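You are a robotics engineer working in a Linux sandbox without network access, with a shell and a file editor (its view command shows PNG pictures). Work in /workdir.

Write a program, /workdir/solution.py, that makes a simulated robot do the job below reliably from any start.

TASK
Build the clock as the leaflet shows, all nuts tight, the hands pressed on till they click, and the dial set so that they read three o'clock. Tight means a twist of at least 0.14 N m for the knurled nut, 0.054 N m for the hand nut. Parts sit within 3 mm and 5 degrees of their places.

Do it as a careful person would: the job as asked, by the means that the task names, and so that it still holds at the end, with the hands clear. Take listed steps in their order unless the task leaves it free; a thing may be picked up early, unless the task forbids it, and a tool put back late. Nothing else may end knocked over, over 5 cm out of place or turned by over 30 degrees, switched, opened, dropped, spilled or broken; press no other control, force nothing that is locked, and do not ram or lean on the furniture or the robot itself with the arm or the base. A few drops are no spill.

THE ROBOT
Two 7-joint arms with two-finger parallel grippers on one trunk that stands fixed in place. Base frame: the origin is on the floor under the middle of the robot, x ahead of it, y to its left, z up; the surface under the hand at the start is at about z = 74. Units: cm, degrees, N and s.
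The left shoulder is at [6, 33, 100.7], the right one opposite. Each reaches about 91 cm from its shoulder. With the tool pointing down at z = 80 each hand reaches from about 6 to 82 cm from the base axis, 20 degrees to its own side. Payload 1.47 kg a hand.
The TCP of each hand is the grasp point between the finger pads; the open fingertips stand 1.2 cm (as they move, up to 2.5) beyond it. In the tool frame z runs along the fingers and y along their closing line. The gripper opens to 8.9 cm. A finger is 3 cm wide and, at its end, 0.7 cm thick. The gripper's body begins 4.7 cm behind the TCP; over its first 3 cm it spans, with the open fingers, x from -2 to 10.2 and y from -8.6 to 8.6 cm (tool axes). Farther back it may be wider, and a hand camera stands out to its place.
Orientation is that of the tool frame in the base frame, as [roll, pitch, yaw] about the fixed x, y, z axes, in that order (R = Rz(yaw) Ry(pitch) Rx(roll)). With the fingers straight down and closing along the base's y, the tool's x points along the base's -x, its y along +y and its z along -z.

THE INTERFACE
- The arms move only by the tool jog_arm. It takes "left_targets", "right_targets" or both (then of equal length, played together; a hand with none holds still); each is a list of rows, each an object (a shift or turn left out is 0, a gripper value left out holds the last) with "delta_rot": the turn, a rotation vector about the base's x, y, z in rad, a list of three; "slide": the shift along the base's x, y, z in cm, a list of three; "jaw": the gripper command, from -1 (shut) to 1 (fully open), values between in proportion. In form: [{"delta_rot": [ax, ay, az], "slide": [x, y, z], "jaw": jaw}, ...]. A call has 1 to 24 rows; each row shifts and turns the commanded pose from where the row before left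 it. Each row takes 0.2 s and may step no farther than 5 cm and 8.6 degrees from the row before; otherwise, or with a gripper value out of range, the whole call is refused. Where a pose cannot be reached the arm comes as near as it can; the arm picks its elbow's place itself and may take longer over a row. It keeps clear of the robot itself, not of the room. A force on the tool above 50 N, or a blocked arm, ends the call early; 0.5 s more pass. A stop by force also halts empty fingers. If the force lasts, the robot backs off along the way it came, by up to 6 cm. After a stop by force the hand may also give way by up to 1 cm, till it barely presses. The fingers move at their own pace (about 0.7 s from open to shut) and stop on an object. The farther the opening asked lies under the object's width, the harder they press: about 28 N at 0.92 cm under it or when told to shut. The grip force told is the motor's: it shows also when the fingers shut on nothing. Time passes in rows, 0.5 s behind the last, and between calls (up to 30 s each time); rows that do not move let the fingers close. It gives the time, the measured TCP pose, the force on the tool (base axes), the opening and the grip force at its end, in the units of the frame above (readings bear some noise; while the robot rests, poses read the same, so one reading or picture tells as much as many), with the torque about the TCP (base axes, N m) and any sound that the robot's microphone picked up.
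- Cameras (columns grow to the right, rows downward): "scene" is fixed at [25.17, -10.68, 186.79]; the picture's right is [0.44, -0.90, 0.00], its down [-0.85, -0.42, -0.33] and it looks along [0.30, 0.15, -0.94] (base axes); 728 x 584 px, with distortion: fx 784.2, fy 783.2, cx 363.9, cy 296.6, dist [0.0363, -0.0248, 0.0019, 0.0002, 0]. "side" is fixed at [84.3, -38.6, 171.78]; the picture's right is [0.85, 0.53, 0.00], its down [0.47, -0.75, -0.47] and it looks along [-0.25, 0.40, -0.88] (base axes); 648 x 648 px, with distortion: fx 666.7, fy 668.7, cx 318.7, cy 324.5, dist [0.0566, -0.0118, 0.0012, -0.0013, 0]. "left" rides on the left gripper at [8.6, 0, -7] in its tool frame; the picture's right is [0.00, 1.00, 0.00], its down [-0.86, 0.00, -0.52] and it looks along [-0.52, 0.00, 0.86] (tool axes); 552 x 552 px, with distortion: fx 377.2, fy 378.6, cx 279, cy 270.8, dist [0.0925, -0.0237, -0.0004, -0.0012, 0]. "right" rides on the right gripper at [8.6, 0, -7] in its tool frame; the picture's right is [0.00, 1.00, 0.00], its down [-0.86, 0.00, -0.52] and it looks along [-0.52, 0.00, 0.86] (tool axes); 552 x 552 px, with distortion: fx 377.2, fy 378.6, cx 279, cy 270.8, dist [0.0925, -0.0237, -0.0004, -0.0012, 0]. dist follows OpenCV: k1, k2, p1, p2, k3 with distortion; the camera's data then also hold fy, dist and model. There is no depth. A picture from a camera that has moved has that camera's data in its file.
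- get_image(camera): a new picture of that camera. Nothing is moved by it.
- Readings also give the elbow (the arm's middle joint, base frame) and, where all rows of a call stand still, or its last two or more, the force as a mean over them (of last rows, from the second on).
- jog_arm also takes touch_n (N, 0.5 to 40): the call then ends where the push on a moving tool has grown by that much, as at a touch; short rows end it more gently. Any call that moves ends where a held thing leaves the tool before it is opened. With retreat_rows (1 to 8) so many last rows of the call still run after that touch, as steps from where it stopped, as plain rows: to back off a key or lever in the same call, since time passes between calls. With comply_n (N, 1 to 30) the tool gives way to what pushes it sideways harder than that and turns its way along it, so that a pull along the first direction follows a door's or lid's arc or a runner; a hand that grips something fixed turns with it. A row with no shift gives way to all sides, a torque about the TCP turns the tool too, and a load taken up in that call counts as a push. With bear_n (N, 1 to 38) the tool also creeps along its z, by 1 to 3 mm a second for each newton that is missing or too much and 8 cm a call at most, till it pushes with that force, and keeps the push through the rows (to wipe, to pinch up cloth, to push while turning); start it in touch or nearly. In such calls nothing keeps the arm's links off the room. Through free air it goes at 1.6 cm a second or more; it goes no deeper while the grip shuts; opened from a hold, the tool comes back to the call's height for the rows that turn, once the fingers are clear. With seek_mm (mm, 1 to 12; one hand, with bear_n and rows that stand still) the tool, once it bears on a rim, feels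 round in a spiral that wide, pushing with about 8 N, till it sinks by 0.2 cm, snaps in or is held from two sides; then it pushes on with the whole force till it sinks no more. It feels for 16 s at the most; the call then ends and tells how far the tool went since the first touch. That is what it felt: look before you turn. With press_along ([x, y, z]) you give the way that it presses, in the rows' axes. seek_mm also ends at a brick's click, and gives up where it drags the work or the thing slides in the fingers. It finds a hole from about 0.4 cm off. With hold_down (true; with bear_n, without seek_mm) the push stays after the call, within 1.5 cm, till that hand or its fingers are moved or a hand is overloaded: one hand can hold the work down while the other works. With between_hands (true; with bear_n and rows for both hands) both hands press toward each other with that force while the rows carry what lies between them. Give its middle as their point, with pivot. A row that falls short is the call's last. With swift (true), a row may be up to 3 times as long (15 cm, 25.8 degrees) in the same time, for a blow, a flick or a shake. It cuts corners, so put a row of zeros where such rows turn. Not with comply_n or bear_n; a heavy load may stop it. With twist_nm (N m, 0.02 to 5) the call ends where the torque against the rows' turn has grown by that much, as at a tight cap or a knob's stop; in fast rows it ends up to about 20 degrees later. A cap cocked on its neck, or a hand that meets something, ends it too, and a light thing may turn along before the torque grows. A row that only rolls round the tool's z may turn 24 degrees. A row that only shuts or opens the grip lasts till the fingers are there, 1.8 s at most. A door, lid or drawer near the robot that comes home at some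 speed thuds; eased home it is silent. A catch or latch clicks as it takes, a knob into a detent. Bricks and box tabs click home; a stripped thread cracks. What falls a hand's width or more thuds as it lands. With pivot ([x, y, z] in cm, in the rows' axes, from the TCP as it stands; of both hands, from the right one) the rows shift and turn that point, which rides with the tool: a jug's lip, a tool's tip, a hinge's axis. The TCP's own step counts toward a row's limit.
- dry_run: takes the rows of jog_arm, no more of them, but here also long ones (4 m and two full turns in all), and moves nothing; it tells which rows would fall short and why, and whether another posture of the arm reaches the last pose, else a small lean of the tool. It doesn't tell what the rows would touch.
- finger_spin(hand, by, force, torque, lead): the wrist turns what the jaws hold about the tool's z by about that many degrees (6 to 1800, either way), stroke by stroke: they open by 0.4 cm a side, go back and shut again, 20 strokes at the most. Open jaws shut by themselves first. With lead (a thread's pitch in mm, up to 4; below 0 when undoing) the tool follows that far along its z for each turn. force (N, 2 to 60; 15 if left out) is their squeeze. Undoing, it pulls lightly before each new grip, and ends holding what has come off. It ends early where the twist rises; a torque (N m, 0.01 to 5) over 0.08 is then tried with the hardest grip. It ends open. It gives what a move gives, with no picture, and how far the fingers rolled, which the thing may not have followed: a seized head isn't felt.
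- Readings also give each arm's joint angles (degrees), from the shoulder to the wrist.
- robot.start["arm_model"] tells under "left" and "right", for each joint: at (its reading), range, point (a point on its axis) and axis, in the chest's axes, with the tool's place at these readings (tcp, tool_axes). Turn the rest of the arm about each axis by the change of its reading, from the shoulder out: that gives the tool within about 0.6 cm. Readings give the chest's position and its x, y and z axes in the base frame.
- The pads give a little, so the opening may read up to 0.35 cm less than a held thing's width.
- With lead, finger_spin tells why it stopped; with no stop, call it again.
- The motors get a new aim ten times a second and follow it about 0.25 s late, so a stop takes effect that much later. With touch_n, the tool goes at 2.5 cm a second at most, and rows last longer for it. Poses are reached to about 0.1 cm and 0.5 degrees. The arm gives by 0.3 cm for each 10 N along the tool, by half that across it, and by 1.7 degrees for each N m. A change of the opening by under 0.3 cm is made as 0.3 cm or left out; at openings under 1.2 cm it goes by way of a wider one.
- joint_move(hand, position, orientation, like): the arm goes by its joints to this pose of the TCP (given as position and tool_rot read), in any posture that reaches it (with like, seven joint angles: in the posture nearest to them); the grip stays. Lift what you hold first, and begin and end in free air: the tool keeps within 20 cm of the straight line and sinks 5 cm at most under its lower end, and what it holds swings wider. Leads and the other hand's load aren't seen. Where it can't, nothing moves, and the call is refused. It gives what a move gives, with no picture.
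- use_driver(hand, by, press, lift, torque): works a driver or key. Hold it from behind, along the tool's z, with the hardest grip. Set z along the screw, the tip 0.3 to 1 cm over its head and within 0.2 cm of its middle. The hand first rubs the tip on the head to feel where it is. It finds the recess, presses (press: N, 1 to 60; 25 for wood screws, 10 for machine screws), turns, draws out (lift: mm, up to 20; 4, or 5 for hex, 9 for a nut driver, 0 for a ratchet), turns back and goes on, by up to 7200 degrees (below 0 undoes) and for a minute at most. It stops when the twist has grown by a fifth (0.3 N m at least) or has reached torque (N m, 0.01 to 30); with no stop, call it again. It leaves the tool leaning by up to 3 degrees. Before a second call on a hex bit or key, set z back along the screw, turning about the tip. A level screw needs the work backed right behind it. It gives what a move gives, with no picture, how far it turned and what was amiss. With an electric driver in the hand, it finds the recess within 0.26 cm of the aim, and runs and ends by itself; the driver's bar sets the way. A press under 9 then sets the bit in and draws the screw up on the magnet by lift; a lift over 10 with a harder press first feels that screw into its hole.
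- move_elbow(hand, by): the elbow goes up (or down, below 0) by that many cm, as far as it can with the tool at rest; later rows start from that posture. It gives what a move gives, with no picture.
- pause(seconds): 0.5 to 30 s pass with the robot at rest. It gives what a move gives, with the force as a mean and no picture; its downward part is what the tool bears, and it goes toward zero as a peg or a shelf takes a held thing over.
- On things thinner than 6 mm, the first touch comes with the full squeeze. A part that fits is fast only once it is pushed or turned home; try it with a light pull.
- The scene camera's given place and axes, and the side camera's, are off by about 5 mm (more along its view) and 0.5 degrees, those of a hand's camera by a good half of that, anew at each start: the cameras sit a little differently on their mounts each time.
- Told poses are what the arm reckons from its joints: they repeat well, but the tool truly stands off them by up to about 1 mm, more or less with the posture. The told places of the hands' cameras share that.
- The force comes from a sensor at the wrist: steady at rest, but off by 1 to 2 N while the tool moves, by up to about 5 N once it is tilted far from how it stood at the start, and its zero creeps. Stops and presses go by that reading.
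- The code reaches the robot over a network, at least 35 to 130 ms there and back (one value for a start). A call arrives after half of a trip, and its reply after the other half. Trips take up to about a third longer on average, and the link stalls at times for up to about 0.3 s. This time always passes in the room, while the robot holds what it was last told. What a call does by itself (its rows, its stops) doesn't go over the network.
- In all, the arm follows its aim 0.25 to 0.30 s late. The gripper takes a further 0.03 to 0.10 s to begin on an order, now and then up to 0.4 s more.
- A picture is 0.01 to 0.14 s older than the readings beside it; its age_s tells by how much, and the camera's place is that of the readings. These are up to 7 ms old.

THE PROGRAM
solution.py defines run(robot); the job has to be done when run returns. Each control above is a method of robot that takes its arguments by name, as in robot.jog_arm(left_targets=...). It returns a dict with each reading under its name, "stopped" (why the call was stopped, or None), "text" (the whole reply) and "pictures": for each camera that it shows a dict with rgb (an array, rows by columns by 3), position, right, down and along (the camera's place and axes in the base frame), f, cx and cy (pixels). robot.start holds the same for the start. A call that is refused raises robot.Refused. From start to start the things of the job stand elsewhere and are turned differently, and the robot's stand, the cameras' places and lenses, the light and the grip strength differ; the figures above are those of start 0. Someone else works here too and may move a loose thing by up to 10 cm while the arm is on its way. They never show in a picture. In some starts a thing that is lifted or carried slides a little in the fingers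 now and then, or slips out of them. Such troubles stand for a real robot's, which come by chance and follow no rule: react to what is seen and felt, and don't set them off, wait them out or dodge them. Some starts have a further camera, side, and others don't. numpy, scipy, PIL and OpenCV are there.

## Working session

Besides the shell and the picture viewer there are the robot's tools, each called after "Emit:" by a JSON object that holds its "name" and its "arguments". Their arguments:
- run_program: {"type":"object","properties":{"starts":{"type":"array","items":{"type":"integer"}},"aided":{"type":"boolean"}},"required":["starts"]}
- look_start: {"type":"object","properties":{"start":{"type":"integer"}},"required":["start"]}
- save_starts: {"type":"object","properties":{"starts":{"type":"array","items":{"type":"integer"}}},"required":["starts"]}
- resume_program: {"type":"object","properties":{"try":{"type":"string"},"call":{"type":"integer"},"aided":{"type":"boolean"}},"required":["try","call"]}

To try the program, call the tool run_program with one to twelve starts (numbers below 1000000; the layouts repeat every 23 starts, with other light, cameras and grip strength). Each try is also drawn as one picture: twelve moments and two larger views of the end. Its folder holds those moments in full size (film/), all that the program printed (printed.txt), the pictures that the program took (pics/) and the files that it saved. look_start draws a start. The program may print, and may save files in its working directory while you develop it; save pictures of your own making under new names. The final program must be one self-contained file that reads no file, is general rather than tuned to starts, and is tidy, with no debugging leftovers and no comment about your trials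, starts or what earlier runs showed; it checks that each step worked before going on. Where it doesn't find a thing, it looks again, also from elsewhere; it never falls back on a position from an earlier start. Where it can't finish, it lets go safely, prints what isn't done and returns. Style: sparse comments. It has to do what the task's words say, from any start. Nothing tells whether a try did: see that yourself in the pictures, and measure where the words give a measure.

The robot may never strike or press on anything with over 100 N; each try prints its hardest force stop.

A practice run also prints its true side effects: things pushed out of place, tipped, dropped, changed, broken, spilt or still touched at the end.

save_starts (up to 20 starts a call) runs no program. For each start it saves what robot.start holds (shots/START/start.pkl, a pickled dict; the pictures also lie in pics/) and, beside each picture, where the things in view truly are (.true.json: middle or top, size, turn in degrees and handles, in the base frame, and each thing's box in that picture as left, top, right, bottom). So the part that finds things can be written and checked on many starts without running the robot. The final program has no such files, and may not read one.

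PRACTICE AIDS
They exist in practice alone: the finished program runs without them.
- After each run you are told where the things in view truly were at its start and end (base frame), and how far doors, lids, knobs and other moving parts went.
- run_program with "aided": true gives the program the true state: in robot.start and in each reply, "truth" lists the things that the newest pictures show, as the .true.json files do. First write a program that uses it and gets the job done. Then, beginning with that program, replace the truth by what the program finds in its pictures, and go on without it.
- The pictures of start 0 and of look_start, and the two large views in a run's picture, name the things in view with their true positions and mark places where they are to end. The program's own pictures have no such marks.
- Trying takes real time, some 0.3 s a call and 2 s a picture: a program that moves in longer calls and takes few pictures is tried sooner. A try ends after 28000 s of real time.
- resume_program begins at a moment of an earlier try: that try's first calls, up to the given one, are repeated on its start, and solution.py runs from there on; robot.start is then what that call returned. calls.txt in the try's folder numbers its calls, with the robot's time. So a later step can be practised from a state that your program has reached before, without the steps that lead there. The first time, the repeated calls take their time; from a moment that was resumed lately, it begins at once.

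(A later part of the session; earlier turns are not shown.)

```bash
cd /workdir/dev/src; cat d_find.py e_arm.py f_plan.py
```

```text
# ---------------------------------------------------------------- finding things

BOARD_TOP, REST_TOP = TABLE + 1.0, TABLE + 1.4
LARGE = ("plinth", "board", "front plate", "chapter ring")
HUBS = ("barrel", "centre wheel", "copper wheel", "escape wheel", "anchor")
LIKELY = 0.22
CELL_XS, CELL_YS = np.arange(26.0, 100), np.arange(-66.0, 70)
CELLS = grid(CELL_XS, CELL_YS)


@dataclass(eq=False)
class Thing:
    kind: str
    pose: np.ndarray
    score: float = 1.0

    @property
    def shape(self):
        return SHAPES[self.kind]

    @property
    def middle(self):
        return apply(self.pose, self.shape.middle)

    def credit(self):
        """The score, less for an attitude in which things seldom lie."""
        return self.score - np.interp(tilt(self.pose), (20, 90, 150), (0, 0.02, 0.1))

    def cloud(self):
        return apply(self.pose, self.shape.cloud)

    def covers(self, cells, margin=0.0):
        """Which table cells lie under the thing's outline."""
        hull = ConvexHull(self.cloud()[:, :2]).equations
        return (cells @ hull[:, :2].T + hull[:, 2]).max(1) < margin


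def cells_near(point):
    return CELLS[np.linalg.norm(CELLS - point[:2], axis=1) < 13]


def resting_attitudes(shape):
    """The ways in which the shape can lie on a flat top, other than upright."""
    ups = -ConvexHull(shape.cloud).equations[:, :3]
    if not shape.period:
        ups = np.c_[np.hypot(ups[:, 0], ups[:, 1]), np.zeros(len(ups)), ups[:, 2]]
    steady = []
    for up in ups[(np.abs(ups[:, 2]) if shape.reversible else ups[:, 2]) < 0.97]:
        if any(up @ other > np.cos(np.radians(25)) for other in steady):
            continue
        heights = (shape.cloud - shape.middle) @ up
        support = (shape.cloud - shape.middle - np.outer(heights, up))[heights < heights.min() + 0.04]
        outward = spokes(24) @ Rotation.align_vectors([Z], [up])[0].as_matrix()
        if np.ptp(support, axis=0).max() > 0.8 and (support @ outward.T).max(0).min() > -0.2:
            steady.append(up)
    return [frame(rotation=Rotation.align_vectors([Z], [up])[0].as_matrix()) for up in steady]


def laid(shape, attitude, yaws):
    """Poses at these yaws with the shape's middle over the origin and its lowest point at height 0."""
    x, y, _ = apply(attitude, shape.middle)
    rest = shift(-x, -y, -apply(attitude, shape.cloud)[:, 2].min()) @ attitude
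    return np.array([turn(Z, yaw) @ rest for yaw in yaws])


def material_share(views, points, colour, grain):
    total, count = np.zeros(len(points)), np.zeros(len(points))
    for view in views:
        shares, seen = view.shares_at(points, view.level_for(points.mean(0), grain))
        total += shares[:, colour] * seen
        count += seen
    return total / np.maximum(count, 1)


def best_yaw(shape, pose, views, yaws, grain):
    poses = np.array([pose @ turn(Z, yaw) for yaw in yaws])
    return poses[agreement(shape, poses, views, grain).argmax()]


def dial_yaw(pose, views):
    """Turns the ring's pose till the holes match and its y axis points at the red twelve."""
    shape = SHAPES["chapter ring"]
    pose = best_yaw(shape, pose, windows(shape, pose, views), np.arange(0, 180, 1.0), 0.12)
    numeral = np.pad(grid(span(-0.5, 0.5, 0.1), span(4.1, 4.9, 0.1)), ((0, 0), (0, 1)), constant_values=0.3)

    def redness(candidate):
        colours = np.log(np.vstack([view.colours_at(apply(candidate, numeral)) for view in views]) + 8.0)
        return np.mean(colours[:, 0] - colours[:, 1]) if len(colours) else -np.inf

    return max((pose, pose @ turn(Z, 180)), key=redness)


def windows(shape, pose, views):
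    """The thing's surroundings in the pictures of the one hand that sees it best: two hands disagree a little."""
    radius = np.linalg.norm(shape.cloud - shape.middle, axis=1).max() + 1.0
    parts = [part for view in views if (part := view.window(apply(pose, shape.middle), radius))]
    sides = [[part for part in parts if part.side == side] for side in ("left", "right")]
    return max(sides, key=lambda side: sum(np.count_nonzero(part.clear) for part in side))


def grains_for(kind, pose, views, slack):
    scale = max(v.lens[0, 0] / np.linalg.norm(v.pose[:3, 3] - pose[:3, 3]) for v in views)
    finest = max(0.1 if kind in HUBS[:4] else 0.05, 0.75 / scale)
    coarsest = max(2 * finest, SHAPES[kind].grain * min(1.0, 1.5 * slack))
    return [grain for grain in (0.7, 0.4, 0.2, 0.1, 0.05) if finest <= grain <= coarsest]


def tops_under(kind, point, large):
    """The heights on which a thing at this place may be resting."""
    tops = [TABLE, REST_TOP] if kind in LARGE[2:] else [TABLE]
    for thing in large:
        if thing.kind == "board" and kind not in LARGE[:2]:
            margin = max(1.0, SHAPES[kind].radius)
            if thing.covers(point[None, :2], -margin)[0]:
                return [BOARD_TOP]
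            if thing.covers(point[None, :2], 0.7)[0]:
                tops.append(BOARD_TOP)
    return tops


def settle(kind, pose, views, tops, slack=1.0):
    """The best fit near a rough pose, resting on one of the tops; level if the pictures allow that."""
    shape = SHAPES[kind]
    views = windows(shape, pose, views)
    if not views:
        return Thing(kind, pose, 0.0)
    grains, reach = grains_for(kind, pose, views, slack), 1.5 * shape.grain * slack
    spin = np.degrees(reach / shape.radius) if shape.period else 0
    leaning, level = [], []
    for top in tops:
        if kind not in LARGE[:2]:
            axes = frame(apply(pose, shape.middle), pose[:3, :3])
            along = reach * np.hypot(pose[0, :3], pose[1, :3]).round(1)
            spread = (*along, 9 * slack, 9 * slack, spin if tilt(pose) < 30 or not spin else 15 * slack)
            leaning.append(Thing(kind, *fit(shape, pose, views, spread, grains, axes, top, 0.002)))
        if tilt(pose) < 20:
            upright = frame(apply(pose, shape.middle)) @ turn(Z, heading(pose)) @ frame(-shape.middle)
            level.append(Thing(kind, *fit(shape, upright, views, (reach, reach, 0, 0, 0, spin), grains, top=top)))
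    return max(level + leaning, key=lambda thing: thing.score + (0.02 + 0.04 / shape.radius) * (thing in level))


def flipped(shape, pose):
    """The pose end for end, with the wheel where it was."""
    return pose @ shift(z=shape.middle[2] - 0.15) @ turn(Y, 180) @ shift(z=0.15 - shape.middle[2])


def identify(kind, pose, views, tops):
    """Fits a rough pose, trying the turns that a rough search may have confused."""
    shape = SHAPES[kind]
    if kind == "plinth":
        pose = best_yaw(shape, settle(kind, pose, views, tops).pose, views, (0, 180), 0.2)
        return settle(kind, pose, views, tops, 0.2)
    if kind == "chapter ring":
        return settle(kind, dial_yaw(settle(kind, pose, views, tops).pose, views), views, tops, 0.3)
    poses = [pose, flipped(shape, pose)] if 30 < tilt(pose) < 150 and kind in HUBS else [pose]
    if shape.period and kind not in LARGE:
        poses = [best_yaw(shape, p, views, range(0, 360, 3), shape.grain) for p in poses]
    return max((settle(kind, p, views, tops) for p in poses), key=Thing.credit)


def search(kind, views, large, cells=CELLS, toppled=False, keep=3):
    """The likeliest poses of a kind of thing over these cells, beside or on the large things; best first."""
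    shape = SHAPES[kind]
    if toppled:
        attitudes = np.vstack([laid(shape, a, range(0, 360, 18)) for a in resting_attitudes(shape)])
    else:
        step = 360 if kind == "chapter ring" else 130 * shape.grain / shape.radius if kind in LARGE else 15
        attitudes = laid(shape, np.eye(4), np.arange(0, shape.period or 1, step))
    lift = np.mean(attitudes[:, 2, :3] @ shape.middle + attitudes[:, 2, 3])
    probes = spokes(6) * {"chapter ring": 4.7, "plinth": 5, "board": 6, "front plate": 1.8}.get(kind, 0.7)
    feet = footholds(kind, large, cells)
    if len(feet):
        share = material_share(views, (feet[:, None] + probes + lift * Z).reshape(-1, 3), shape.colour, 0.5)
        feet = feet[share.reshape(-1, 6).mean(1) > (0.5 if kind in LARGE else 0.08)]
    if not len(feet):
        return []
    count = round(0.65 / shape.grain)
    within = (np.arange(count) + 0.5) / count - 0.5
    feet = (feet[:, None] + np.c_[grid(within, within), np.zeros(count ** 2)]).reshape(-1, 3)
    scores = np.zeros((len(feet), len(attitudes)))
    for part in np.array_split(np.arange(len(feet)), scores.size // 20000 + 1):
        poses = np.repeat(attitudes[None], len(part), 0)
        poses[:, :, :3, 3] += feet[part, None]
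        scores[part] = agreement(shape, poses.reshape(-1, 4, 4), views, shape.grain, True).reshape(len(part), -1)
    found, peaks = [], scores.max(1)
    while len(found) < keep and peaks.max() > max(0.1, 0.4 * scores.max()):
        i = peaks.argmax()
        peaks[np.linalg.norm(feet - feet[i], axis=1) < 1.3 + 0.2 * shape.radius] = 0
        pose = frame(feet[i]) @ attitudes[scores[i].argmax()]
        found.append(identify(kind, pose, views, tops_under(kind, feet[i], large)))
    return sorted(found, key=Thing.credit, reverse=True)


def footholds(kind, large, cells):
    """Where a kind of thing may rest: on the table or the board, but not under another large thing."""
    for thing in large:
        if thing.kind not in ("board", kind):
            cells = cells[~thing.covers(cells, -0.7)]
    heights = np.full(len(cells), TABLE + 0.7 if kind in LARGE[2:] else TABLE)
    for thing in large:
        if thing.kind == "board" != kind:
            heights[thing.covers(cells)] = BOARD_TOP
    return np.c_[cells, heights]


def assign(kinds, candidates):
    """One candidate for each kind, no two at one spot, with the best sum of scores."""
    spots = []
    for thing in sorted(candidates, key=Thing.credit, reverse=True):
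        near = [spot for spot in spots if np.linalg.norm((spot[0].middle - thing.middle)[:2])
                < (1.4 if max(tilt(thing.pose), tilt(spot[0].pose)) < 30 else 2.4)]
        if near:
            near[0].append(thing)
        else:
            spots.append([thing])
    best = [[next((t for t in spot if t.kind == kind), None) for spot in spots] for kind in kinds]
    gains = np.array([[max(0, t.credit() - LIKELY) ** 2 if t else 0 for t in row] for row in best])
    pairs = zip(*linear_sum_assignment(gains.reshape(len(kinds), len(spots)), maximize=True))
    return [best[row][column] for row, column in pairs if gains[row, column] > 0]


def take_stock(kinds, views):
    """The plinth, the board and those of the listed parts that the pictures show."""
    large = []
    for kind in LARGE:
        if kind in LARGE[:2] or kind in kinds:
            found = search(kind, views, large, keep=2)
            large += [thing for thing in found[:1] if thing.score > 0.3]
    cells = CELLS[Ground(views, large).heights < 5]
    small = [kind for kind in kinds if kind not in LARGE]
    candidates = [thing for kind in dict.fromkeys(small)
                  for thing in search(kind, views, large, cells, keep=3 + small.count(kind))]
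    sure = [thing for thing in assign(small, candidates) if thing.score > 0.42]
    for thing in sure:
        cells = cells[cKDTree(thing.cloud()[:, :2]).query(cells)[0] > 0.9]
    for kind in dict.fromkeys(small):
        if sum(thing.kind == kind for thing in sure) < small.count(kind):
            candidates += search(kind, views, large, cells, toppled=True)
    return large + assign(small, candidates)


class Ground:
    """Which table cells are bare, and how high it stands on those that no known thing explains."""

    def __init__(self, views, things):
        cells = grid(*(np.arange(axis[0], axis[-1] + 1, 0.5) for axis in (CELL_XS, CELL_YS)))
        floor = np.c_[cells, np.full(len(cells), TABLE + 0.3)]
        known = np.vstack([thing.cloud() for thing in things] + [np.zeros((0, 3))])
        bare, strange, blue = np.zeros((3, len(cells)), bool)
        for view in views:
            shares, seen = view.shares_at(floor, 1)
            explained = np.zeros(view.rgb.shape[:2], np.uint8)
            explained[tuple(view.indices(known, 0)[::-1])] = 1
            explained = cv2.dilate(explained, np.ones((11, 11), np.uint8))
            bare |= seen & (shares[:, GREEN] > 0.5)
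            strange |= seen & (explained[tuple(view.indices(floor, 0)[::-1])] == 0)
            blue |= seen & (shares[:, BLUE] > 0.5)
        size = 2 * len(CELL_XS), 2 * len(CELL_YS)
        taken = cv2.morphologyEx((strange & ~bare).reshape(size).astype(np.uint8), cv2.MORPH_OPEN, np.ones((2, 2)))
        bulky = cv2.morphologyEx(taken, cv2.MORPH_OPEN, np.ones((15, 15)))
        # Bulky things are taken to rise like a leaning card, blue ones like a box.
        run = np.zeros(size)
        for row in range(1, len(run)):
            run[row] = (run[row - 1] + 0.5) * bulky[row]
        heights = np.clip(1.8 * run + 10 * bulky * blue.reshape(size), REST_TOP - TABLE, 27) * taken
        self.heights, self.bare = heights[::2, ::2].ravel(), bare.reshape(size)[::2, ::2].ravel()
        low = (taken > bulky).ravel()
        tops = np.c_[CELLS, TABLE + self.heights][bulky[::2, ::2].ravel() > 0]
        posts = tops[(tops[:, :2] % 2 == 0).all(1)]
        sides = [posts[posts[:, 2] > z] * (X + Y) + z * Z for z in TABLE + np.arange(2, 26, 3)]
        self.cloud = np.vstack([np.c_[cells[low], np.full(low.sum(), REST_TOP)], tops, *sides])


# ---------------------------------------------------------------- the arms

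CRUISE = 97.0


class Setback(Exception):
    """A step went wrong in a way that a new look and a new try may mend."""


class Arm:
    """One arm: its reach, its moves, its gripper and its camera."""

    def __init__(self, robot, side):
        self.robot, self.side, self.reply = robot, side, robot.start
        model = robot.start["arm_model"][side]
        chest = frame(robot.start["chest position"], np.array(robot.start["chest axes"]).T)
        self.zero, self.limits = np.radians(model["at"]), np.radians(model["range"])
        self.points, axes = apply(chest, model["point"]), np.array(model["axis"]) @ chest[:3, :3].T
        self.axes = axes / np.linalg.norm(axes, axis=1, keepdims=True)
        self.tool = chest @ frame(model["tcp"], np.array(model["tool_axes"]).T)
        self.shoulder = self.points[1, :2]
        self.home = self.lookout(42, 43 if side == "left" else -47)
        self.pose = self.measured()
        self.mount, self.green, self.held = None, None, None

    @staticmethod
    def lookout(x, y, z=110):
        """The pose that has the camera at this place, looking straight down."""
        pose = aimed(0, 31)
        return frame(np.array([x, y, z]) - apply(pose, CAMERA[:3, 3])) @ pose

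    def chain(self, angles):
        """For rows of joint angles: the tool's poses, and each joint's point and axis."""
        links, points, axes = np.tile(np.eye(4), (len(angles), 1, 1)), [], []
        for point, axis, change in zip(self.points, self.axes, (angles - self.zero).T):
            points.append(links[:, :3, :3] @ point + links[:, :3, 3])
            axes.append(links[:, :3, :3] @ axis)
            joint = np.tile(np.eye(4), (len(angles), 1, 1))
            joint[:, :3, :3] = Rotation.from_rotvec(np.outer(change, axis)).as_matrix()
            joint[:, :3, 3] = point - joint[:, :3, :3] @ point
            links = links @ joint
        return links @ self.tool, np.stack(points, 1), np.stack(axes, 1)

    def reach(self, poses):
        """For each pose: whether it is reached with the elbow straight up, the joint angles, and the wrist."""
        poses, moving = np.array(poses), [0, 1, 3, 4, 5]
        angles = np.tile([0, 0.2, 0, 1.7, 0, 1.2, 0], (len(poses), 1))
        x, y = (poses[:, :2, 3] - self.shoulder).T
        angles[:, 0] = np.arctan2(y, x) * np.sign(self.axes[0, 2])
        for _ in range(30):
            tools, points, axes = self.chain(angles)
            along, axes, levers = tools[:, None, :3, 2], axes[:, moving], tools[:, None, :3, 3] - points[:, moving]
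            error = np.c_[(poses - tools)[:, :3, 3] / 30, (poses - tools)[:, :3, 2]]
            if np.abs(error).max() < 1e-4:
                break
            slope = np.concatenate([np.cross(axes, levers) / 30, np.cross(axes, along)], 2)
            step = np.linalg.solve(slope @ slope.transpose(0, 2, 1) + 3e-4 * np.eye(5), slope @ error[..., None])[..., 0]
            angles[:, moving] += step / np.maximum(1, np.abs(step).max(1, keepdims=True) / 0.4)
        roll = tools[:, :3, :3].transpose(0, 2, 1) @ poses[:, :3, :3]
        angles[:, 6] = np.arctan2(roll[:, 1, 0], roll[:, 0, 0]) * np.sign(self.axes[6] @ self.tool[:3, 2])
        within = ((angles > self.limits[:, 0] + 0.1) & (angles < self.limits[:, 1] - 0.1)).all(1)
        return within & (np.abs(error).max(1) < 1e-3) & (angles[:, 3] > 0.5), np.degrees(angles), points[:, 4]

    def first_reached(self, poses):
        return next((pose for pose, reached in zip(poses, self.reach(poses)[0]) if reached), None)

    def read(self, name):
        return self.reply[f"{self.side}_{name}"]

    def measured(self):
        return frame(self.read("position"), Rotation.from_euler("xyz", self.read("tool_rot"), degrees=True).as_matrix())

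    def command(self, control, aim=None, **arguments):
        """Makes a call and tells why it stopped, if it did. A pose that was reached is known better than it reads."""
        try:
            self.reply = getattr(self.robot, control)(**arguments)
        except self.robot.Refused as refusal:
            raise Setback(f"the {self.side} arm refused a move: {refusal}") from None
        self.pose = self.measured()
        if aim is not None and apart(aim, self.pose) < 0.2 and np.linalg.norm(rotation_between(aim, self.pose)) < 0.012:
            self.pose = aim
        return self.reply["stopped"]

    def jog(self, rows, aim=None, **options):
        return self.command("jog_arm", aim, **{f"{self.side}_targets": rows}, **options)

    def glide(self, *poses, step=3.0, opening=None, **options):
        """Goes straight through the poses, easing in and out, and tells why it stopped, if it did."""
        rows, last = [], self.pose
        for pose in poses:
            slide, spin = pose[:3, 3] - last[:3, 3], rotation_between(last, pose)
            count = int(1.4 * max(np.linalg.norm(slide) / step, np.degrees(np.linalg.norm(spin)) / 8)) + 1
            shares = np.sin(np.pi * (np.arange(count) + 1) / (count + 1)) ** 0.5
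            rows += [{"slide": (slide * s).tolist(), "delta_rot": (spin * s).tolist()} for s in shares / shares.sum()]
            last = pose
        if opening is not None:
            rows[0]["jaw"] = jaw(opening)
        rows.append({})
        for first in range(0, len(rows), 24):
            if stopped := self.jog(rows[first:first + 24], last, **options):
                return stopped
        return None

    def go(self, *poses, **options):
        if stopped := self.glide(*poses, **options):
            raise Setback(f"the {self.side} arm did not get through: {stopped}")

    def way_up(self, pose):
        """Two poses: straight up from this one as far as the arm goes, then at cruising height."""
        rises = np.arange(CRUISE - pose[2, 3], 0, -1.5)
        high = self.first_reached([shift(z=rise) @ pose for rise in (*rises, 0)])
        inward = self.shoulder - pose[:2, 3]
        distance = np.linalg.norm(inward)
        over = self.first_reached([shift(*inward * max(0, 1 - limit / distance), max(0, CRUISE - pose[2, 3])) @ pose
                                   for limit in range(64, 30, -4)])
        return [pose if high is None else high] + ([] if over is None else [over])

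    def rise(self):
        way = self.way_up(self.pose)
        if apart(way[-1], self.pose) > 1.5:
            self.go(*way)

    def swing(self, pose):
        reached, angles, _ = self.reach([pose])
        if not reached[0]:
            raise Setback(f"the {self.side} arm cannot reach a pose")
        orientation = Rotation.from_matrix(pose[:3, :3]).as_euler("xyz", degrees=True)
        if stopped := self.command("joint_move", pose, hand=self.side, position=pose[:3, 3].tolist(),
                                   orientation=orientation.tolist(), like=angles[0].tolist()):
            raise Setback(f"the {self.side} arm did not get through: {stopped}")

    def travel(self, pose, **options):
        """Goes to a pose by way of the cruising height."""
        self.rise()
        way = self.way_up(pose)
        self.swing(way[-1])
        self.go(*way[-2::-1], pose, **options)

    def park(self):
        if apart(self.pose, self.home) > 1:
            self.rise()
            self.swing(self.home)

    def grip(self, opening):
        self.jog([{"jaw": jaw(opening)}], self.pose)
        return self.read("opening")

    def picture(self):
        return self.robot.get_image(camera=self.side)["pictures"][self.side]

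    def view(self, picture):
        return View(picture, self.mount, self.green, self.read("opening"), self.side)

    def look(self):
        view = self.view(self.picture())
        self.pose = view.tool
        return view


def jaw(opening):
    return float(np.clip(2 * opening / OPEN - 1, -1, 1))


# ---------------------------------------------------------------- grasps

@dataclass
class Grip:
    """Where the fingers take a part: on a band of its round wall, from low to high above its foot."""
    width: float
    low: float
    high: float
    steepest: float = 0     # the lean of the tool with which the part may still be fitted
    facing: float = None    # the side of the part that should be turned to the camera
    offset: float = 0       # from the part's axis, along the closing line

    @property
    def opening(self):
        return self.width + 1.5


GRIPS = {
    "barrel": Grip(1.2, 2.7, 4.2, 10), "centre wheel": Grip(1.2, 2.7, 4.2, 10),
    "copper wheel": Grip(1.2, 2.8, 4.2, 10), "escape wheel": Grip(1.2, 3.15, 4.2, 10),
    "anchor": Grip(1.2, 3.15, 4.2, 10, facing=-90), "front plate": Grip(1.4, 0.6, 1.7, 10, facing=90),
    "knurled nut": Grip(2.17, 0.25, 1.2), "hand nut": Grip(1.65, 0.25, 1.05), "bell": Grip(4.74, 0.1, 0.5, 10),
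    "chapter ring": Grip(2.59, -0.4, 0.3, 30, offset=4.52),
    "hour hand": Grip(1.42, 0.35, 1.0, facing=0), "minute hand": Grip(1.42, 0.35, 1.0, facing=90),
}
PITCHES = (0, 10, -10, 20, -20, 30, -30, 40, -40, 50, -50, 60, 70, 78)
LOOK_BACK, LIFT = 11.0, 4.0


def grasps(thing):
    """The tool's poses in the part's frame, with their pitch against its axis and a small cost for each."""
    grip, shape = GRIPS[thing.kind], thing.shape
    low = max(grip.low, TABLE + 0.06 - thing.pose[2, 3]) if tilt(thing.pose) < 5 else grip.low
    uphill = np.degrees(np.arctan2(thing.pose[2, 1], thing.pose[2, 0])) if tilt(thing.pose) > 25 else 0
    poses, pitches, costs = [], [], []
    for pitch in PITCHES:
        # The finger's lowest corner stays at the band's foot, and the pad still covers the band's upper half.
        angle, band = np.radians(abs(pitch)), 0.65 * (grip.high - low)
        behind = min(1.58, band * (np.cos(angle) - 0.55) / np.sin(angle)) if pitch else 0
        side = np.sign(pitch)
        finger = shift(-side * behind, 0, low) @ aimed(0, pitch) @ shift(side * 1.58, 0, -tip(grip.width))
        for azimuth in uphill + np.arange(0, 360, 15):
            away = 0 if grip.facing is None else abs(wrap(azimuth - grip.facing, shape.period)) / shape.period
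            for offset in {grip.offset, -grip.offset}:
                poses.append(turn(Z, azimuth) @ shift(y=offset) @ finger)
                pitches.append(pitch)
                costs.append(1.5 * away)
    return np.array(poses), np.array(pitches), np.array(costs)


def clearance(tool, wrist, closed, opened, cloud):
    """How near the gripper comes to the cloud or the table while it goes in and shuts; below 0.1 is too near."""
    fingers = np.stack([finger_boxes(closed)[:4, 0], finger_boxes(opened)[:4, 1]], 1)
    fingers[0, 1, 2] = tip(closed)
    boxes = np.vstack([fingers, BODY_BOXES + [[-0.6], [0.6]]])
    lowest = apply(tool, corners_of(np.vstack([boxes, boxes * [1, -1, 1]])))[..., 2].min()
    if lowest < TABLE + 0.03 or wrist[2] < TABLE + 7.5:
        return 0.0
    cloud = cloud[cloud[:, 2] > lowest - 0.07]
    if (np.sum((cloud - wrist) ** 2, 1) < 7 ** 2).any():
        return 0.0
    points = apply(inverse(tool), cloud)
    points[:, 1] = np.abs(points[:, 1])
    points = points[(points < (13, 8.5, 4)).all(1) & (points[:, 0] > -8)]
    outside = np.maximum(np.maximum(boxes[:, :1] - points, points - boxes[:, 1:]), 0)
    return float(np.sqrt(np.min(np.sum(outside ** 2, 2), initial=2.25)))


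def tool_costs(arm, other, tools, beside, closed, opened, cloud):
    """How awkward each tool pose is; infinite unless it and the poses beside it are reached and free."""
    reached, angles, wrists = arm.reach(np.vstack([tools, *beside]))
    reached = reached.reshape(-1, len(tools)).all(0)
    reached &= np.linalg.norm(tools[:, :2, 3] - other.home[:2, 3], axis=1) > 23
    elbows = angles[:, 3].reshape(-1, len(tools)).min(0)
    costs = np.full(len(tools), np.inf)
    for i in np.flatnonzero(reached):
        gap = clearance(tools[i], wrists[i], closed, opened, cloud)
        if gap > 0.1:
            costs[i] = 4 * (1 - gap / 1.5) ** 3 + (angles[i, 6] / 160) ** 4 + max(0, 50 - elbows[i]) / 20
    return costs
```

```bash
cd /workdir/dev/src; cat g_job.py
```

```text
# ---------------------------------------------------------------- the job

@dataclass
class Step:
    """A part's place on the plinth. Heights are those of its foot."""
    kind: str
    at: tuple
    entry: float        # just over its pin
    rest: float         # where it stops when it is put on
    seat: float = None  # where it ends after screwing or pressing
    lead: float = 0
    torque: float = 0
    turns: float = 0

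    def __post_init__(self):
        self.seat = self.seat or self.rest


def nut_step(at, stud_top):
    return Step("knurled nut", at, stud_top, stud_top - 0.63, stud_top - 1.22, 1.0, 0.22, 5.8)


STEPS = [Step(kind, at, 11.5 if at == CENTRE_PIN else 6.6, 2.5) for kind, at in PINS.items()] + [
    Step("front plate", CENTRE_PIN, 11.5, 6.8),
    nut_step(PILLARS[0], 8.4), nut_step(PILLARS[1], 8.4),
    Step("bell", BELL_PILLAR, 6.3, 4.6), nut_step(BELL_PILLAR, 7.65),
    Step("chapter ring", CENTRE_PIN, 8.5, 8.0),
    Step("hour hand", CENTRE_PIN, 11.5, 8.7, 8.5), Step("minute hand", CENTRE_PIN, 11.5, 9.7, 9.5),
    Step("hand nut", CENTRE_PIN, 11.5, 11.05, 10.55, 0.8, 0.11, 6.0),
]
OVER_PINS = 12.7
SEEN = 0.25


class Job:
    def __init__(self, robot):
        self.arms = [Arm(robot, side) for side in ("left", "right")]
        self.todo = list(STEPS)
        self.plinth = self.ground = None
        self.loose, self.fitted = [], []

    def other(self, arm):
        return self.arms[arm is self.arms[0]]

    # -------- what is where

    def survey(self):
        """Looks at the whole table from above with both hands."""
        for arm in sorted(self.arms, key=lambda arm: -abs(arm.pose[1, 3])):
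            arm.park()
        views = []
        for arm in self.arms:
            arm.grip(OPEN)
            outer = arm.home[1, 3]
            ys = np.linspace(outer, np.sign(outer) * 9, 3)
            pictures = [arm.picture()]
            for x, y in [(42, y) for y in ys[1:]] + [(70, y) for y in ys[::-1]]:
                arm.swing(arm.lookout(x, y))
                pictures.append(arm.picture())
            arm.swing(arm.home)
            if arm.mount is None:
                arm.green = table_colour(pictures)
                mount, score = camera_mount(pictures, arm.green)
                arm.mount = mount if score > 0.5 else CAMERA
            views += [arm.view(picture) for picture in pictures]
        things = take_stock([step.kind for step in self.todo], views)
        plinth = next((thing for thing in things if thing.kind == "plinth"), None)
        if plinth is None:
            raise Setback("the plinth is not to be seen")
        self.plinth, self.loose = plinth, [thing for thing in things if thing is not plinth]
        self.ground = Ground(views, things + self.built())

    def built(self):
        return [Thing(thing.kind, self.plinth.pose @ thing.pose) for thing in self.fitted]

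    def large(self):
        return [self.plinth] + [thing for thing in self.loose if thing.kind in LARGE]

    def obstacles(self, near, but=None):
        things = [self.plinth, *self.built(), *(thing for thing in self.loose if thing is not but)]
        cloud = np.vstack([self.ground.cloud] + [thing.cloud() for thing in things])
        return cloud if near is None else cloud[np.linalg.norm(cloud[:, :2] - near[:2], axis=1) < 34]

    def goal(self, step, height, yaw=0):
        return self.plinth.pose @ shift(*step.at, height) @ turn(Z, yaw)

    def track_plinth(self, arm, views):
        """Measures the plinth anew and tells how far it has moved."""
        shape, before = self.plinth.shape, self.plinth.pose
        hidden = [thing.cloud() for thing in self.built()]
        views = [view.without(hidden + ([apply(view.tool, arm.held.cloud())] if arm.held else [])) for view in views]
        start = shift(z=TABLE - before[2, 3]) @ before
        pose, score = fit(shape, start, views, (0.3, 0.3, 0.15, 0, 0, 1.5), (0.2, 0.1, 0.05), trust=0.001)
        if score < 0.45:
            found = search("plinth", views, [], cells_near(before[:3, 3]), keep=2)
            if found and found[0].score > score + 0.05:
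                pose, score = fit(shape, found[0].pose, views, (0.2, 0.2, 0.15, 0, 0, 1), (0.1, 0.05), trust=0.001)
        if score < SEEN:
            raise Setback("the plinth is not where it was")
        self.plinth = Thing("plinth", pose, score)
        return apart(before, pose) + 10 * np.linalg.norm(rotation_between(before, pose))

    def track(self, thing, views):
        """Measures a loose part anew and tells whether it lies as before."""
        kind, large = thing.kind, self.large()
        found = settle(kind, thing.pose, views, tops_under(kind, thing.middle, large), 0.6)
        if kind in HUBS and 30 < tilt(thing.pose) < 150:
            found = identify(kind, found.pose, views, tops_under(kind, thing.middle, large))
        if found.score < max(SEEN, 0.7 * thing.score):
            others = [other for other in self.loose if other is not thing and other.kind not in LARGE]
            cells = cells_near(thing.middle)
            for toppled in (False, True):
                rivals = [rival for rival in search(kind, views[-1:], large, cells, toppled)
                          if all(np.linalg.norm((rival.middle - other.middle)[:2]) > 1.5 for other in others)]
                found = max([found] + rivals, key=Thing.credit)
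                if found.score > 0.45:
                    break
        if found.score < SEEN:
            raise Setback(f"the {kind} is not where it was seen")
        shifted = np.linalg.norm(found.middle - thing.middle)
        turned = np.degrees(np.linalg.norm(rotation_between(thing.pose, found.pose)))
        thing.pose, thing.score = found.pose, found.score
        return shifted < 1.0 and turned < 10

    def gauge(self, arm, view):
        """Measures how the part sits in the fingers."""
        self.check_hold(arm)
        held, grip = arm.held, GRIPS[arm.held.kind]
        pose = view.tool @ held.pose
        across = np.cross(view.tool[:3, 1], pose[:3, 2])
        across /= np.linalg.norm(across)
        axes = frame(apply(view.tool, (0, 0, tip(grip.width) - 0.5)),
                     np.c_[across, np.cross(pose[:3, 2], across), pose[:3, 2]])
        views = windows(held.shape, pose, [view])
        spin, sway = held.shape.period and 1.0, 4 if grip.high - grip.low < 0.8 else 1
        grains = grains_for(held.kind, pose, views, 1.0)[-3:]
        steady = fit(held.shape, pose, views, (0.12, 0.05, 0.04, 0, 0, 1.5 * spin), grains, axes)
        slipped = fit(held.shape, pose, views, (0.4, 0.05, 0.5, sway, 8, 5 * spin), grains, axes, rounds=12)
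        pose, held.score = slipped if slipped[1] > steady[1] + 0.04 else steady
        held.pose = inverse(view.tool) @ pose

    def check_hold(self, arm):
        if abs(arm.read("opening") - GRIPS[arm.held.kind].width) > 0.4:
            kind, arm.held = arm.held.kind, None
            raise Setback(f"the {kind} is not in the fingers")

    # -------- planning

    def fitting_costs(self, arm, step, tools):
        grip, axis = GRIPS[step.kind], self.goal(step, 0)[:3, 3]
        cloud = self.obstacles(axis)
        cloud = cloud[np.linalg.norm(cloud[:, :2] - axis[:2], axis=1) > 0.85]
        beside = [shift(z=OVER_PINS - step.seat) @ tools]
        return tool_costs(arm, self.other(arm), tools, beside, grip.width, grip.width + 0.9, cloud)

    def plan_pick(self, thing, step):
        """The arm and the grasp: one that also fits the part if there is one, else one that stands it up nearer."""
        grip, shape = GRIPS[thing.kind], thing.shape
        holds, pitches, costs = grasps(thing)
        tools = thing.pose @ holds
        leans = np.degrees(np.arccos(np.clip(-tools[:, 2, 2], -1, 1)))
        cloud, options = self.obstacles(thing.middle, but=thing), []
        for arm in self.arms:
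            picking, use = np.full(len(holds), np.inf), leans < 62
            if use.any():
                beside = [tools[use] @ shift(z=-LOOK_BACK), shift(z=LIFT) @ tools[use]]
                picking[use] = tool_costs(arm, self.other(arm), tools[use], beside, grip.width, grip.opening, cloud)
            picking += costs + leans / 30 + 0.2 * (apart(arm.pose, arm.home) < 1)
            fitting, use = np.full(len(holds), np.inf), np.abs(pitches) <= grip.steepest
            for yaw in range(0, 360, shape.period or 360):
                fitting[use] = np.minimum(fitting[use], self.fitting_costs(
                    arm, step, self.goal(step, step.seat, yaw) @ holds[use]))
            if not shape.period:
                fitting = np.array([fitting[pitches == pitch].min() for pitch in pitches])
            direct = picking + fitting + np.abs(pitches) / 8
            options.append((direct.min(), arm, holds[direct.argmin()], True))
            for pitch in PITCHES:
                staged = np.where(pitches == pitch, picking + abs(pitch) / 30 + (14 if grip.offset else 7), np.inf)
                options.append((staged.min(), arm, holds[staged.argmin()], False))
        for cost, arm, hold, direct in sorted(options, key=lambda option: option[0]):
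            if np.isfinite(cost) and (direct or self.free_spot(arm, step, inverse(hold), thing) is not None):
                return cost, arm, hold
        return np.inf, None, None

    def plan_fit(self, arm, step):
        """The yaw on the plinth at which the held part is best put on, or None."""
        period = arm.held.shape.period
        yaws = np.arange(0, 360, period or 10)
        tools = np.array([self.goal(step, step.seat, yaw) for yaw in yaws]) @ inverse(arm.held.pose)
        costs = self.fitting_costs(arm, step, tools)
        lean = 180 - tilt(tools[0])
        return yaws[costs.argmin()] if np.isfinite(costs.min()) and lean < GRIPS[step.kind].steepest + 4 else None

    def free_spot(self, arm, step, in_hand, but=None):
        """An upright pose on the bare table for a part held so, in easy reach of the arm that will fit it."""
        grip, shape, target = GRIPS[step.kind], SHAPES[step.kind], self.goal(step, 0)[:2, 3]
        cloud = self.obstacles(None, but)
        fitter = min(self.arms, key=lambda arm: np.linalg.norm(arm.shoulder - target))
        cells = CELLS[self.ground.bare & (CELLS % 3 == 0).all(1) & (CELLS[:, 0] > 27 + shape.radius)]
        room = cKDTree(cloud[:, :2]).query(cells)[0] - shape.radius
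        distance = np.linalg.norm(cells - fitter.shoulder, axis=1)
        costs = (np.maximum(0, 5 - room) / 2 + np.maximum(0, np.abs(distance - 47) - 10) / 4
                 + np.linalg.norm(cells - target, axis=1) / 40)
        usable = np.flatnonzero((room > 1.5) & (distance < 66) & (np.abs(cells[:, 1]) < 45))
        for batch in np.array_split(usable[np.argsort(costs[usable])][:120], 10):
            if len(batch):
                spots = np.array([shift(*cell, TABLE) @ turn(Z, yaw) for cell in cells[batch] for yaw in range(0, 360, 30)])
                tools = spots @ inverse(in_hand)
                beside = [shift(z=LIFT) @ tools, tools @ shift(z=-LIFT)]
                total = tool_costs(arm, self.other(arm), tools, beside, grip.width, grip.opening, cloud)
                if np.isfinite(total.min()):
                    return spots[(total + np.repeat(costs[batch], 12)).argmin()]
        return None

    # -------- moving parts

    def pick(self, step):
        """Takes up a loose part for this step and returns the arm that holds it."""
        plans = [(*self.plan_pick(thing, step), thing) for thing in self.loose if thing.kind == step.kind]
        if not plans:
            raise Setback(f"no {step.kind} is to be seen")
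        _, arm, hold, thing = min(plans, key=lambda plan: plan[0] - 8 * plan[3].credit())
        grip = GRIPS[step.kind]
        for _ in range(4):
            if arm is None:
                raise Setback(f"the {step.kind} cannot be grasped where it lies")
            self.other(arm).park()
            arm.travel(thing.pose @ hold @ shift(z=-LOOK_BACK), opening=OPEN)
            views = [arm.look()]
            if self.track(thing, views):
                arm.go(thing.pose @ hold @ shift(z=-4.5), opening=grip.opening)
                if self.track(thing, views + [arm.look()]):
                    break
            _, arm, hold = self.plan_pick(thing, step)
        else:
            raise Setback(f"the {step.kind} does not lie still")
        grasp = thing.pose @ hold
        arm.go(grasp @ shift(z=-3.5))
        arm.go(grasp, step=0.7, touch_n=7)
        arm.grip(0)
        self.loose.remove(thing)
        arm.held = Thing(step.kind, inverse(hold))
        self.check_hold(arm)
        arm.go(shift(z=LIFT) @ grasp, step=1.0)
        self.gauge(arm, arm.look())
        return arm

    def set_down(self, arm, step):
        """Stands the held part upright on a free spot of the table."""
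        spot = self.free_spot(arm, step, arm.held.pose)
        if spot is None:
            raise Setback(f"there is no room to put the {step.kind} down")
        arm.travel(shift(z=LIFT) @ spot @ inverse(arm.held.pose))
        self.gauge(arm, arm.look())
        tool = spot @ inverse(arm.held.pose)
        arm.go(shift(z=1.0) @ tool, step=1.5)
        arm.glide(shift(z=0.03) @ tool, step=0.25, touch_n=4)
        self.let_go(arm, GRIPS[step.kind].opening)
        self.loose.append(Thing(step.kind, spot, 0.5))
        arm.go(arm.pose @ shift(z=-LIFT), step=1.2)

    def let_go(self, arm, opening):
        arm.held = None
        arm.grip(opening)

    def fetch(self, step):
        """Brings the part over its pin; returns the arm and the part's yaw on the plinth."""
        for _ in range(4):
            arm = self.pick(step)
            for _ in range(3):
                if (yaw := self.plan_fit(arm, step)) is None:
                    break
                arm.travel(self.goal(step, OVER_PINS, yaw) @ inverse(arm.held.pose))
                view, before = arm.look(), arm.held.pose
                self.gauge(arm, view)
                moved = self.track_plinth(arm, [view])
                if moved < 1.5 and np.degrees(np.linalg.norm(rotation_between(before, arm.held.pose))) < 4:
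                    return arm, yaw, view
            self.set_down(arm, step)
        raise Setback(f"no grasp was found with which the {step.kind} can be fitted")

    def height(self, arm):
        return (inverse(self.plinth.pose) @ arm.pose @ arm.held.pose)[2, 3]

    def aim(self, arm, step, yaw, height):
        return self.goal(step, height, yaw) @ inverse(arm.held.pose)

    def lower(self, arm, step, yaw):
        """Lets the part down its pin under a light push; tells whether it got to its rest."""
        push = {"bear_n": 4, "press_along": [0, 0, -1]}
        remedies = ["seek", "wiggle", "seek", "wiggle"]
        for _ in range(14):
            before = self.height(arm)
            rows = int(np.clip(6 * (before - step.rest) + 2, 4, 24))
            arm.jog([{}] * rows, comply_n=2, **push)
            self.check_hold(arm)
            height = self.height(arm)
            if height < step.rest + 0.2:
                return True
            if before - height > 0.15:
                continue
            if not remedies:
                break
            if remedies.pop(0) == "seek" and height > step.entry - 0.35:
                arm.jog([{}] * 3, seek_mm=3, **push)
            else:
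                swing = np.radians(0.6 if step.kind in LARGE else 2.0)
                pivot = (arm.pose @ arm.held.pose)[:3, 3] - arm.pose[:3, 3]
                rows = [{"delta_rot": [0, 0, way * swing]} for way in [1] * 4 + [-1] * 8 + [1] * 4]
                arm.jog(rows, comply_n=2, pivot=pivot.tolist(), **push)
        return False

    def put_on(self, arm, step, yaw, view):
        """Puts the held part on its pin, and keeps hold of it."""
        views = [view]
        for _ in range(3):
            arm.go(self.aim(arm, step, yaw, OVER_PINS))
            arm.go(self.aim(arm, step, yaw, step.entry + 0.8), step=0.8, touch_n=6)
            views.append(arm.look())
            self.gauge(arm, views[-1])
            if self.track_plinth(arm, views) > 1.0:
                views = []
                continue
            arm.go(self.aim(arm, step, yaw, step.entry + 0.7), self.aim(arm, step, yaw, step.entry + 0.25), step=0.4)
            if self.lower(arm, step, yaw):
                return
            arm.jog([{"slide": [0, 0, 0.4]}] * int((step.entry + 1.2 - self.height(arm)) / 0.4 + 1), comply_n=2)
            arm.go(shift(z=OVER_PINS - self.height(arm)) @ arm.pose)
            views = [arm.look()]
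            self.gauge(arm, views[0])
            self.track_plinth(arm, views)
        raise Setback(f"the {step.kind} does not go onto its pin")

    def withdraw(self, arm, step):
        """Opens the fingers and lifts them over the pins."""
        grip = GRIPS[step.kind]
        self.let_go(arm, grip.width + 0.9)
        arm.go(shift(z=2.0) @ arm.pose, step=0.8)
        arm.go(shift(z=OVER_PINS - step.seat - 2.0) @ arm.pose, opening=max(4.5, grip.width + 0.9))

    def inspect(self, arm, step, yaw, height):
        """How the part sits on the plinth, or None if it is not to be seen there."""
        view = arm.look()
        self.track_plinth(arm, [view])
        shape, goal = SHAPES[step.kind], self.goal(step, height, yaw)
        views = windows(shape, goal, [view])
        grains = grains_for(step.kind, goal, views, 0.6)
        if shape.period and step.kind not in LARGE:
            goal = best_yaw(shape, goal, views, np.arange(-180, 180, 2), 0.1)
        pose, score = fit(shape, goal, views, (0.05, 0.05, 0.3, 0, 0, shape.period and 2), grains)
        return Thing(step.kind, inverse(self.plinth.pose) @ pose, score) if score > SEEN else None

    def screw(self, arm, step):
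        rolled = 0
        while rolled < 360 * (step.turns + 3):
            stopped = arm.command("finger_spin", hand=arm.side, by=1800, lead=step.lead, torque=step.torque)
            rolled += abs(arm.reply["fingers rolled"])
            if stopped:
                break
        return rolled, stopped

    def true_up(self, arm, step, hold, seen):
        """Turns a part on its pin till it points as the leaflet shows."""
        for _ in range(4):
            error = wrap(heading(seen.pose))
            if abs(error) < 1.8:
                return seen
            grip, turned = GRIPS[step.kind], np.clip(error, -40, 40)
            rest = self.goal(step, step.rest + 0.05, turned)
            arm.go(shift(z=3) @ rest @ hold, opening=grip.width + 0.9)
            arm.go(rest @ hold, step=0.7, touch_n=6)
            arm.grip(0)
            arm.go(*(rest @ turn(Z, -turned * share) @ hold for share in (0.25, 0.5, 0.75, 1)))
            self.withdraw(arm, step)
            if (seen := self.inspect(arm, step, 0, step.rest)) is None:
                break
        raise Setback(f"the {step.kind} does not point the right way")

    def press(self, arm, step):
        """Presses a hand home with the fingertips on its boss; tells whether it clicked."""
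        gap = 0.75
        x, y = arm.pose[:2, 0]
        boss = frame(self.goal(step, step.rest + 1.0)[:3, 3]) @ aimed(np.degrees(np.arctan2(y, x))) @ shift(z=-tip(gap))
        arm.go(shift(z=3.2) @ boss, opening=1.5)
        arm.go(shift(z=0.4) @ boss, step=1.0)
        arm.grip(gap)
        for force in (8, 16, 24, 32, 38):
            arm.jog([{}] * 5, bear_n=force)
            if clicked := "snap" in str(arm.reply.get("heard")):
                break
        arm.go(shift(z=0.8) @ arm.pose, step=0.5)
        self.withdraw(arm, step)
        return clicked

    def perform(self, step):
        arm, yaw, view = self.fetch(step)
        self.put_on(arm, step, yaw, view)
        hold = inverse(arm.held.pose)
        if step.lead:
            rolled, stopped = self.screw(arm, step)
            print("   rolled", rolled, stopped)
        self.withdraw(arm, step)
        seen = self.inspect(arm, step, yaw, step.seat if step.lead else step.rest)
        if seen is None:
            raise Setback(f"the {step.kind} is not on its pin")
        if SHAPES[step.kind].period and step.kind not in LARGE:
            seen = self.true_up(arm, step, hold, seen)
        if step.seat < step.rest and not step.lead:
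            print("   clicked", self.press(arm, step))
            seen = self.inspect(arm, step, yaw, step.seat)
        self.fitted.append(Thing(step.kind, shift(*step.at, step.seat) @ turn(Z, yaw)))

    def recover(self, step):
        for arm in self.arms:
            if arm.held:
                self.set_down(arm, step)
            elif apart(arm.pose, arm.home) > 1:
                arm.grip(min(OPEN, arm.read("opening") + 1.0))
                arm.glide(arm.pose @ shift(z=-LIFT), step=1.0)

    def build(self):
        setbacks, stale = 0, True
        while self.todo and setbacks < 5:
            step = self.todo[0]
            try:
                if stale:
                    self.recover(step)
                    self.survey()
                    stale = False
                self.perform(step)
                self.todo.pop(0)
                setbacks = 0
                print(f"fitted the {step.kind}")
            except Setback as setback:
                print(f"setback: {setback}")
                setbacks, stale = setbacks + 1, True
        for arm in self.arms:
            arm.park()
        print("not done: " + ", ".join(step.kind for step in self.todo) if self.todo else "the clock is built")


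def run(robot):
    Job(robot).build()
```

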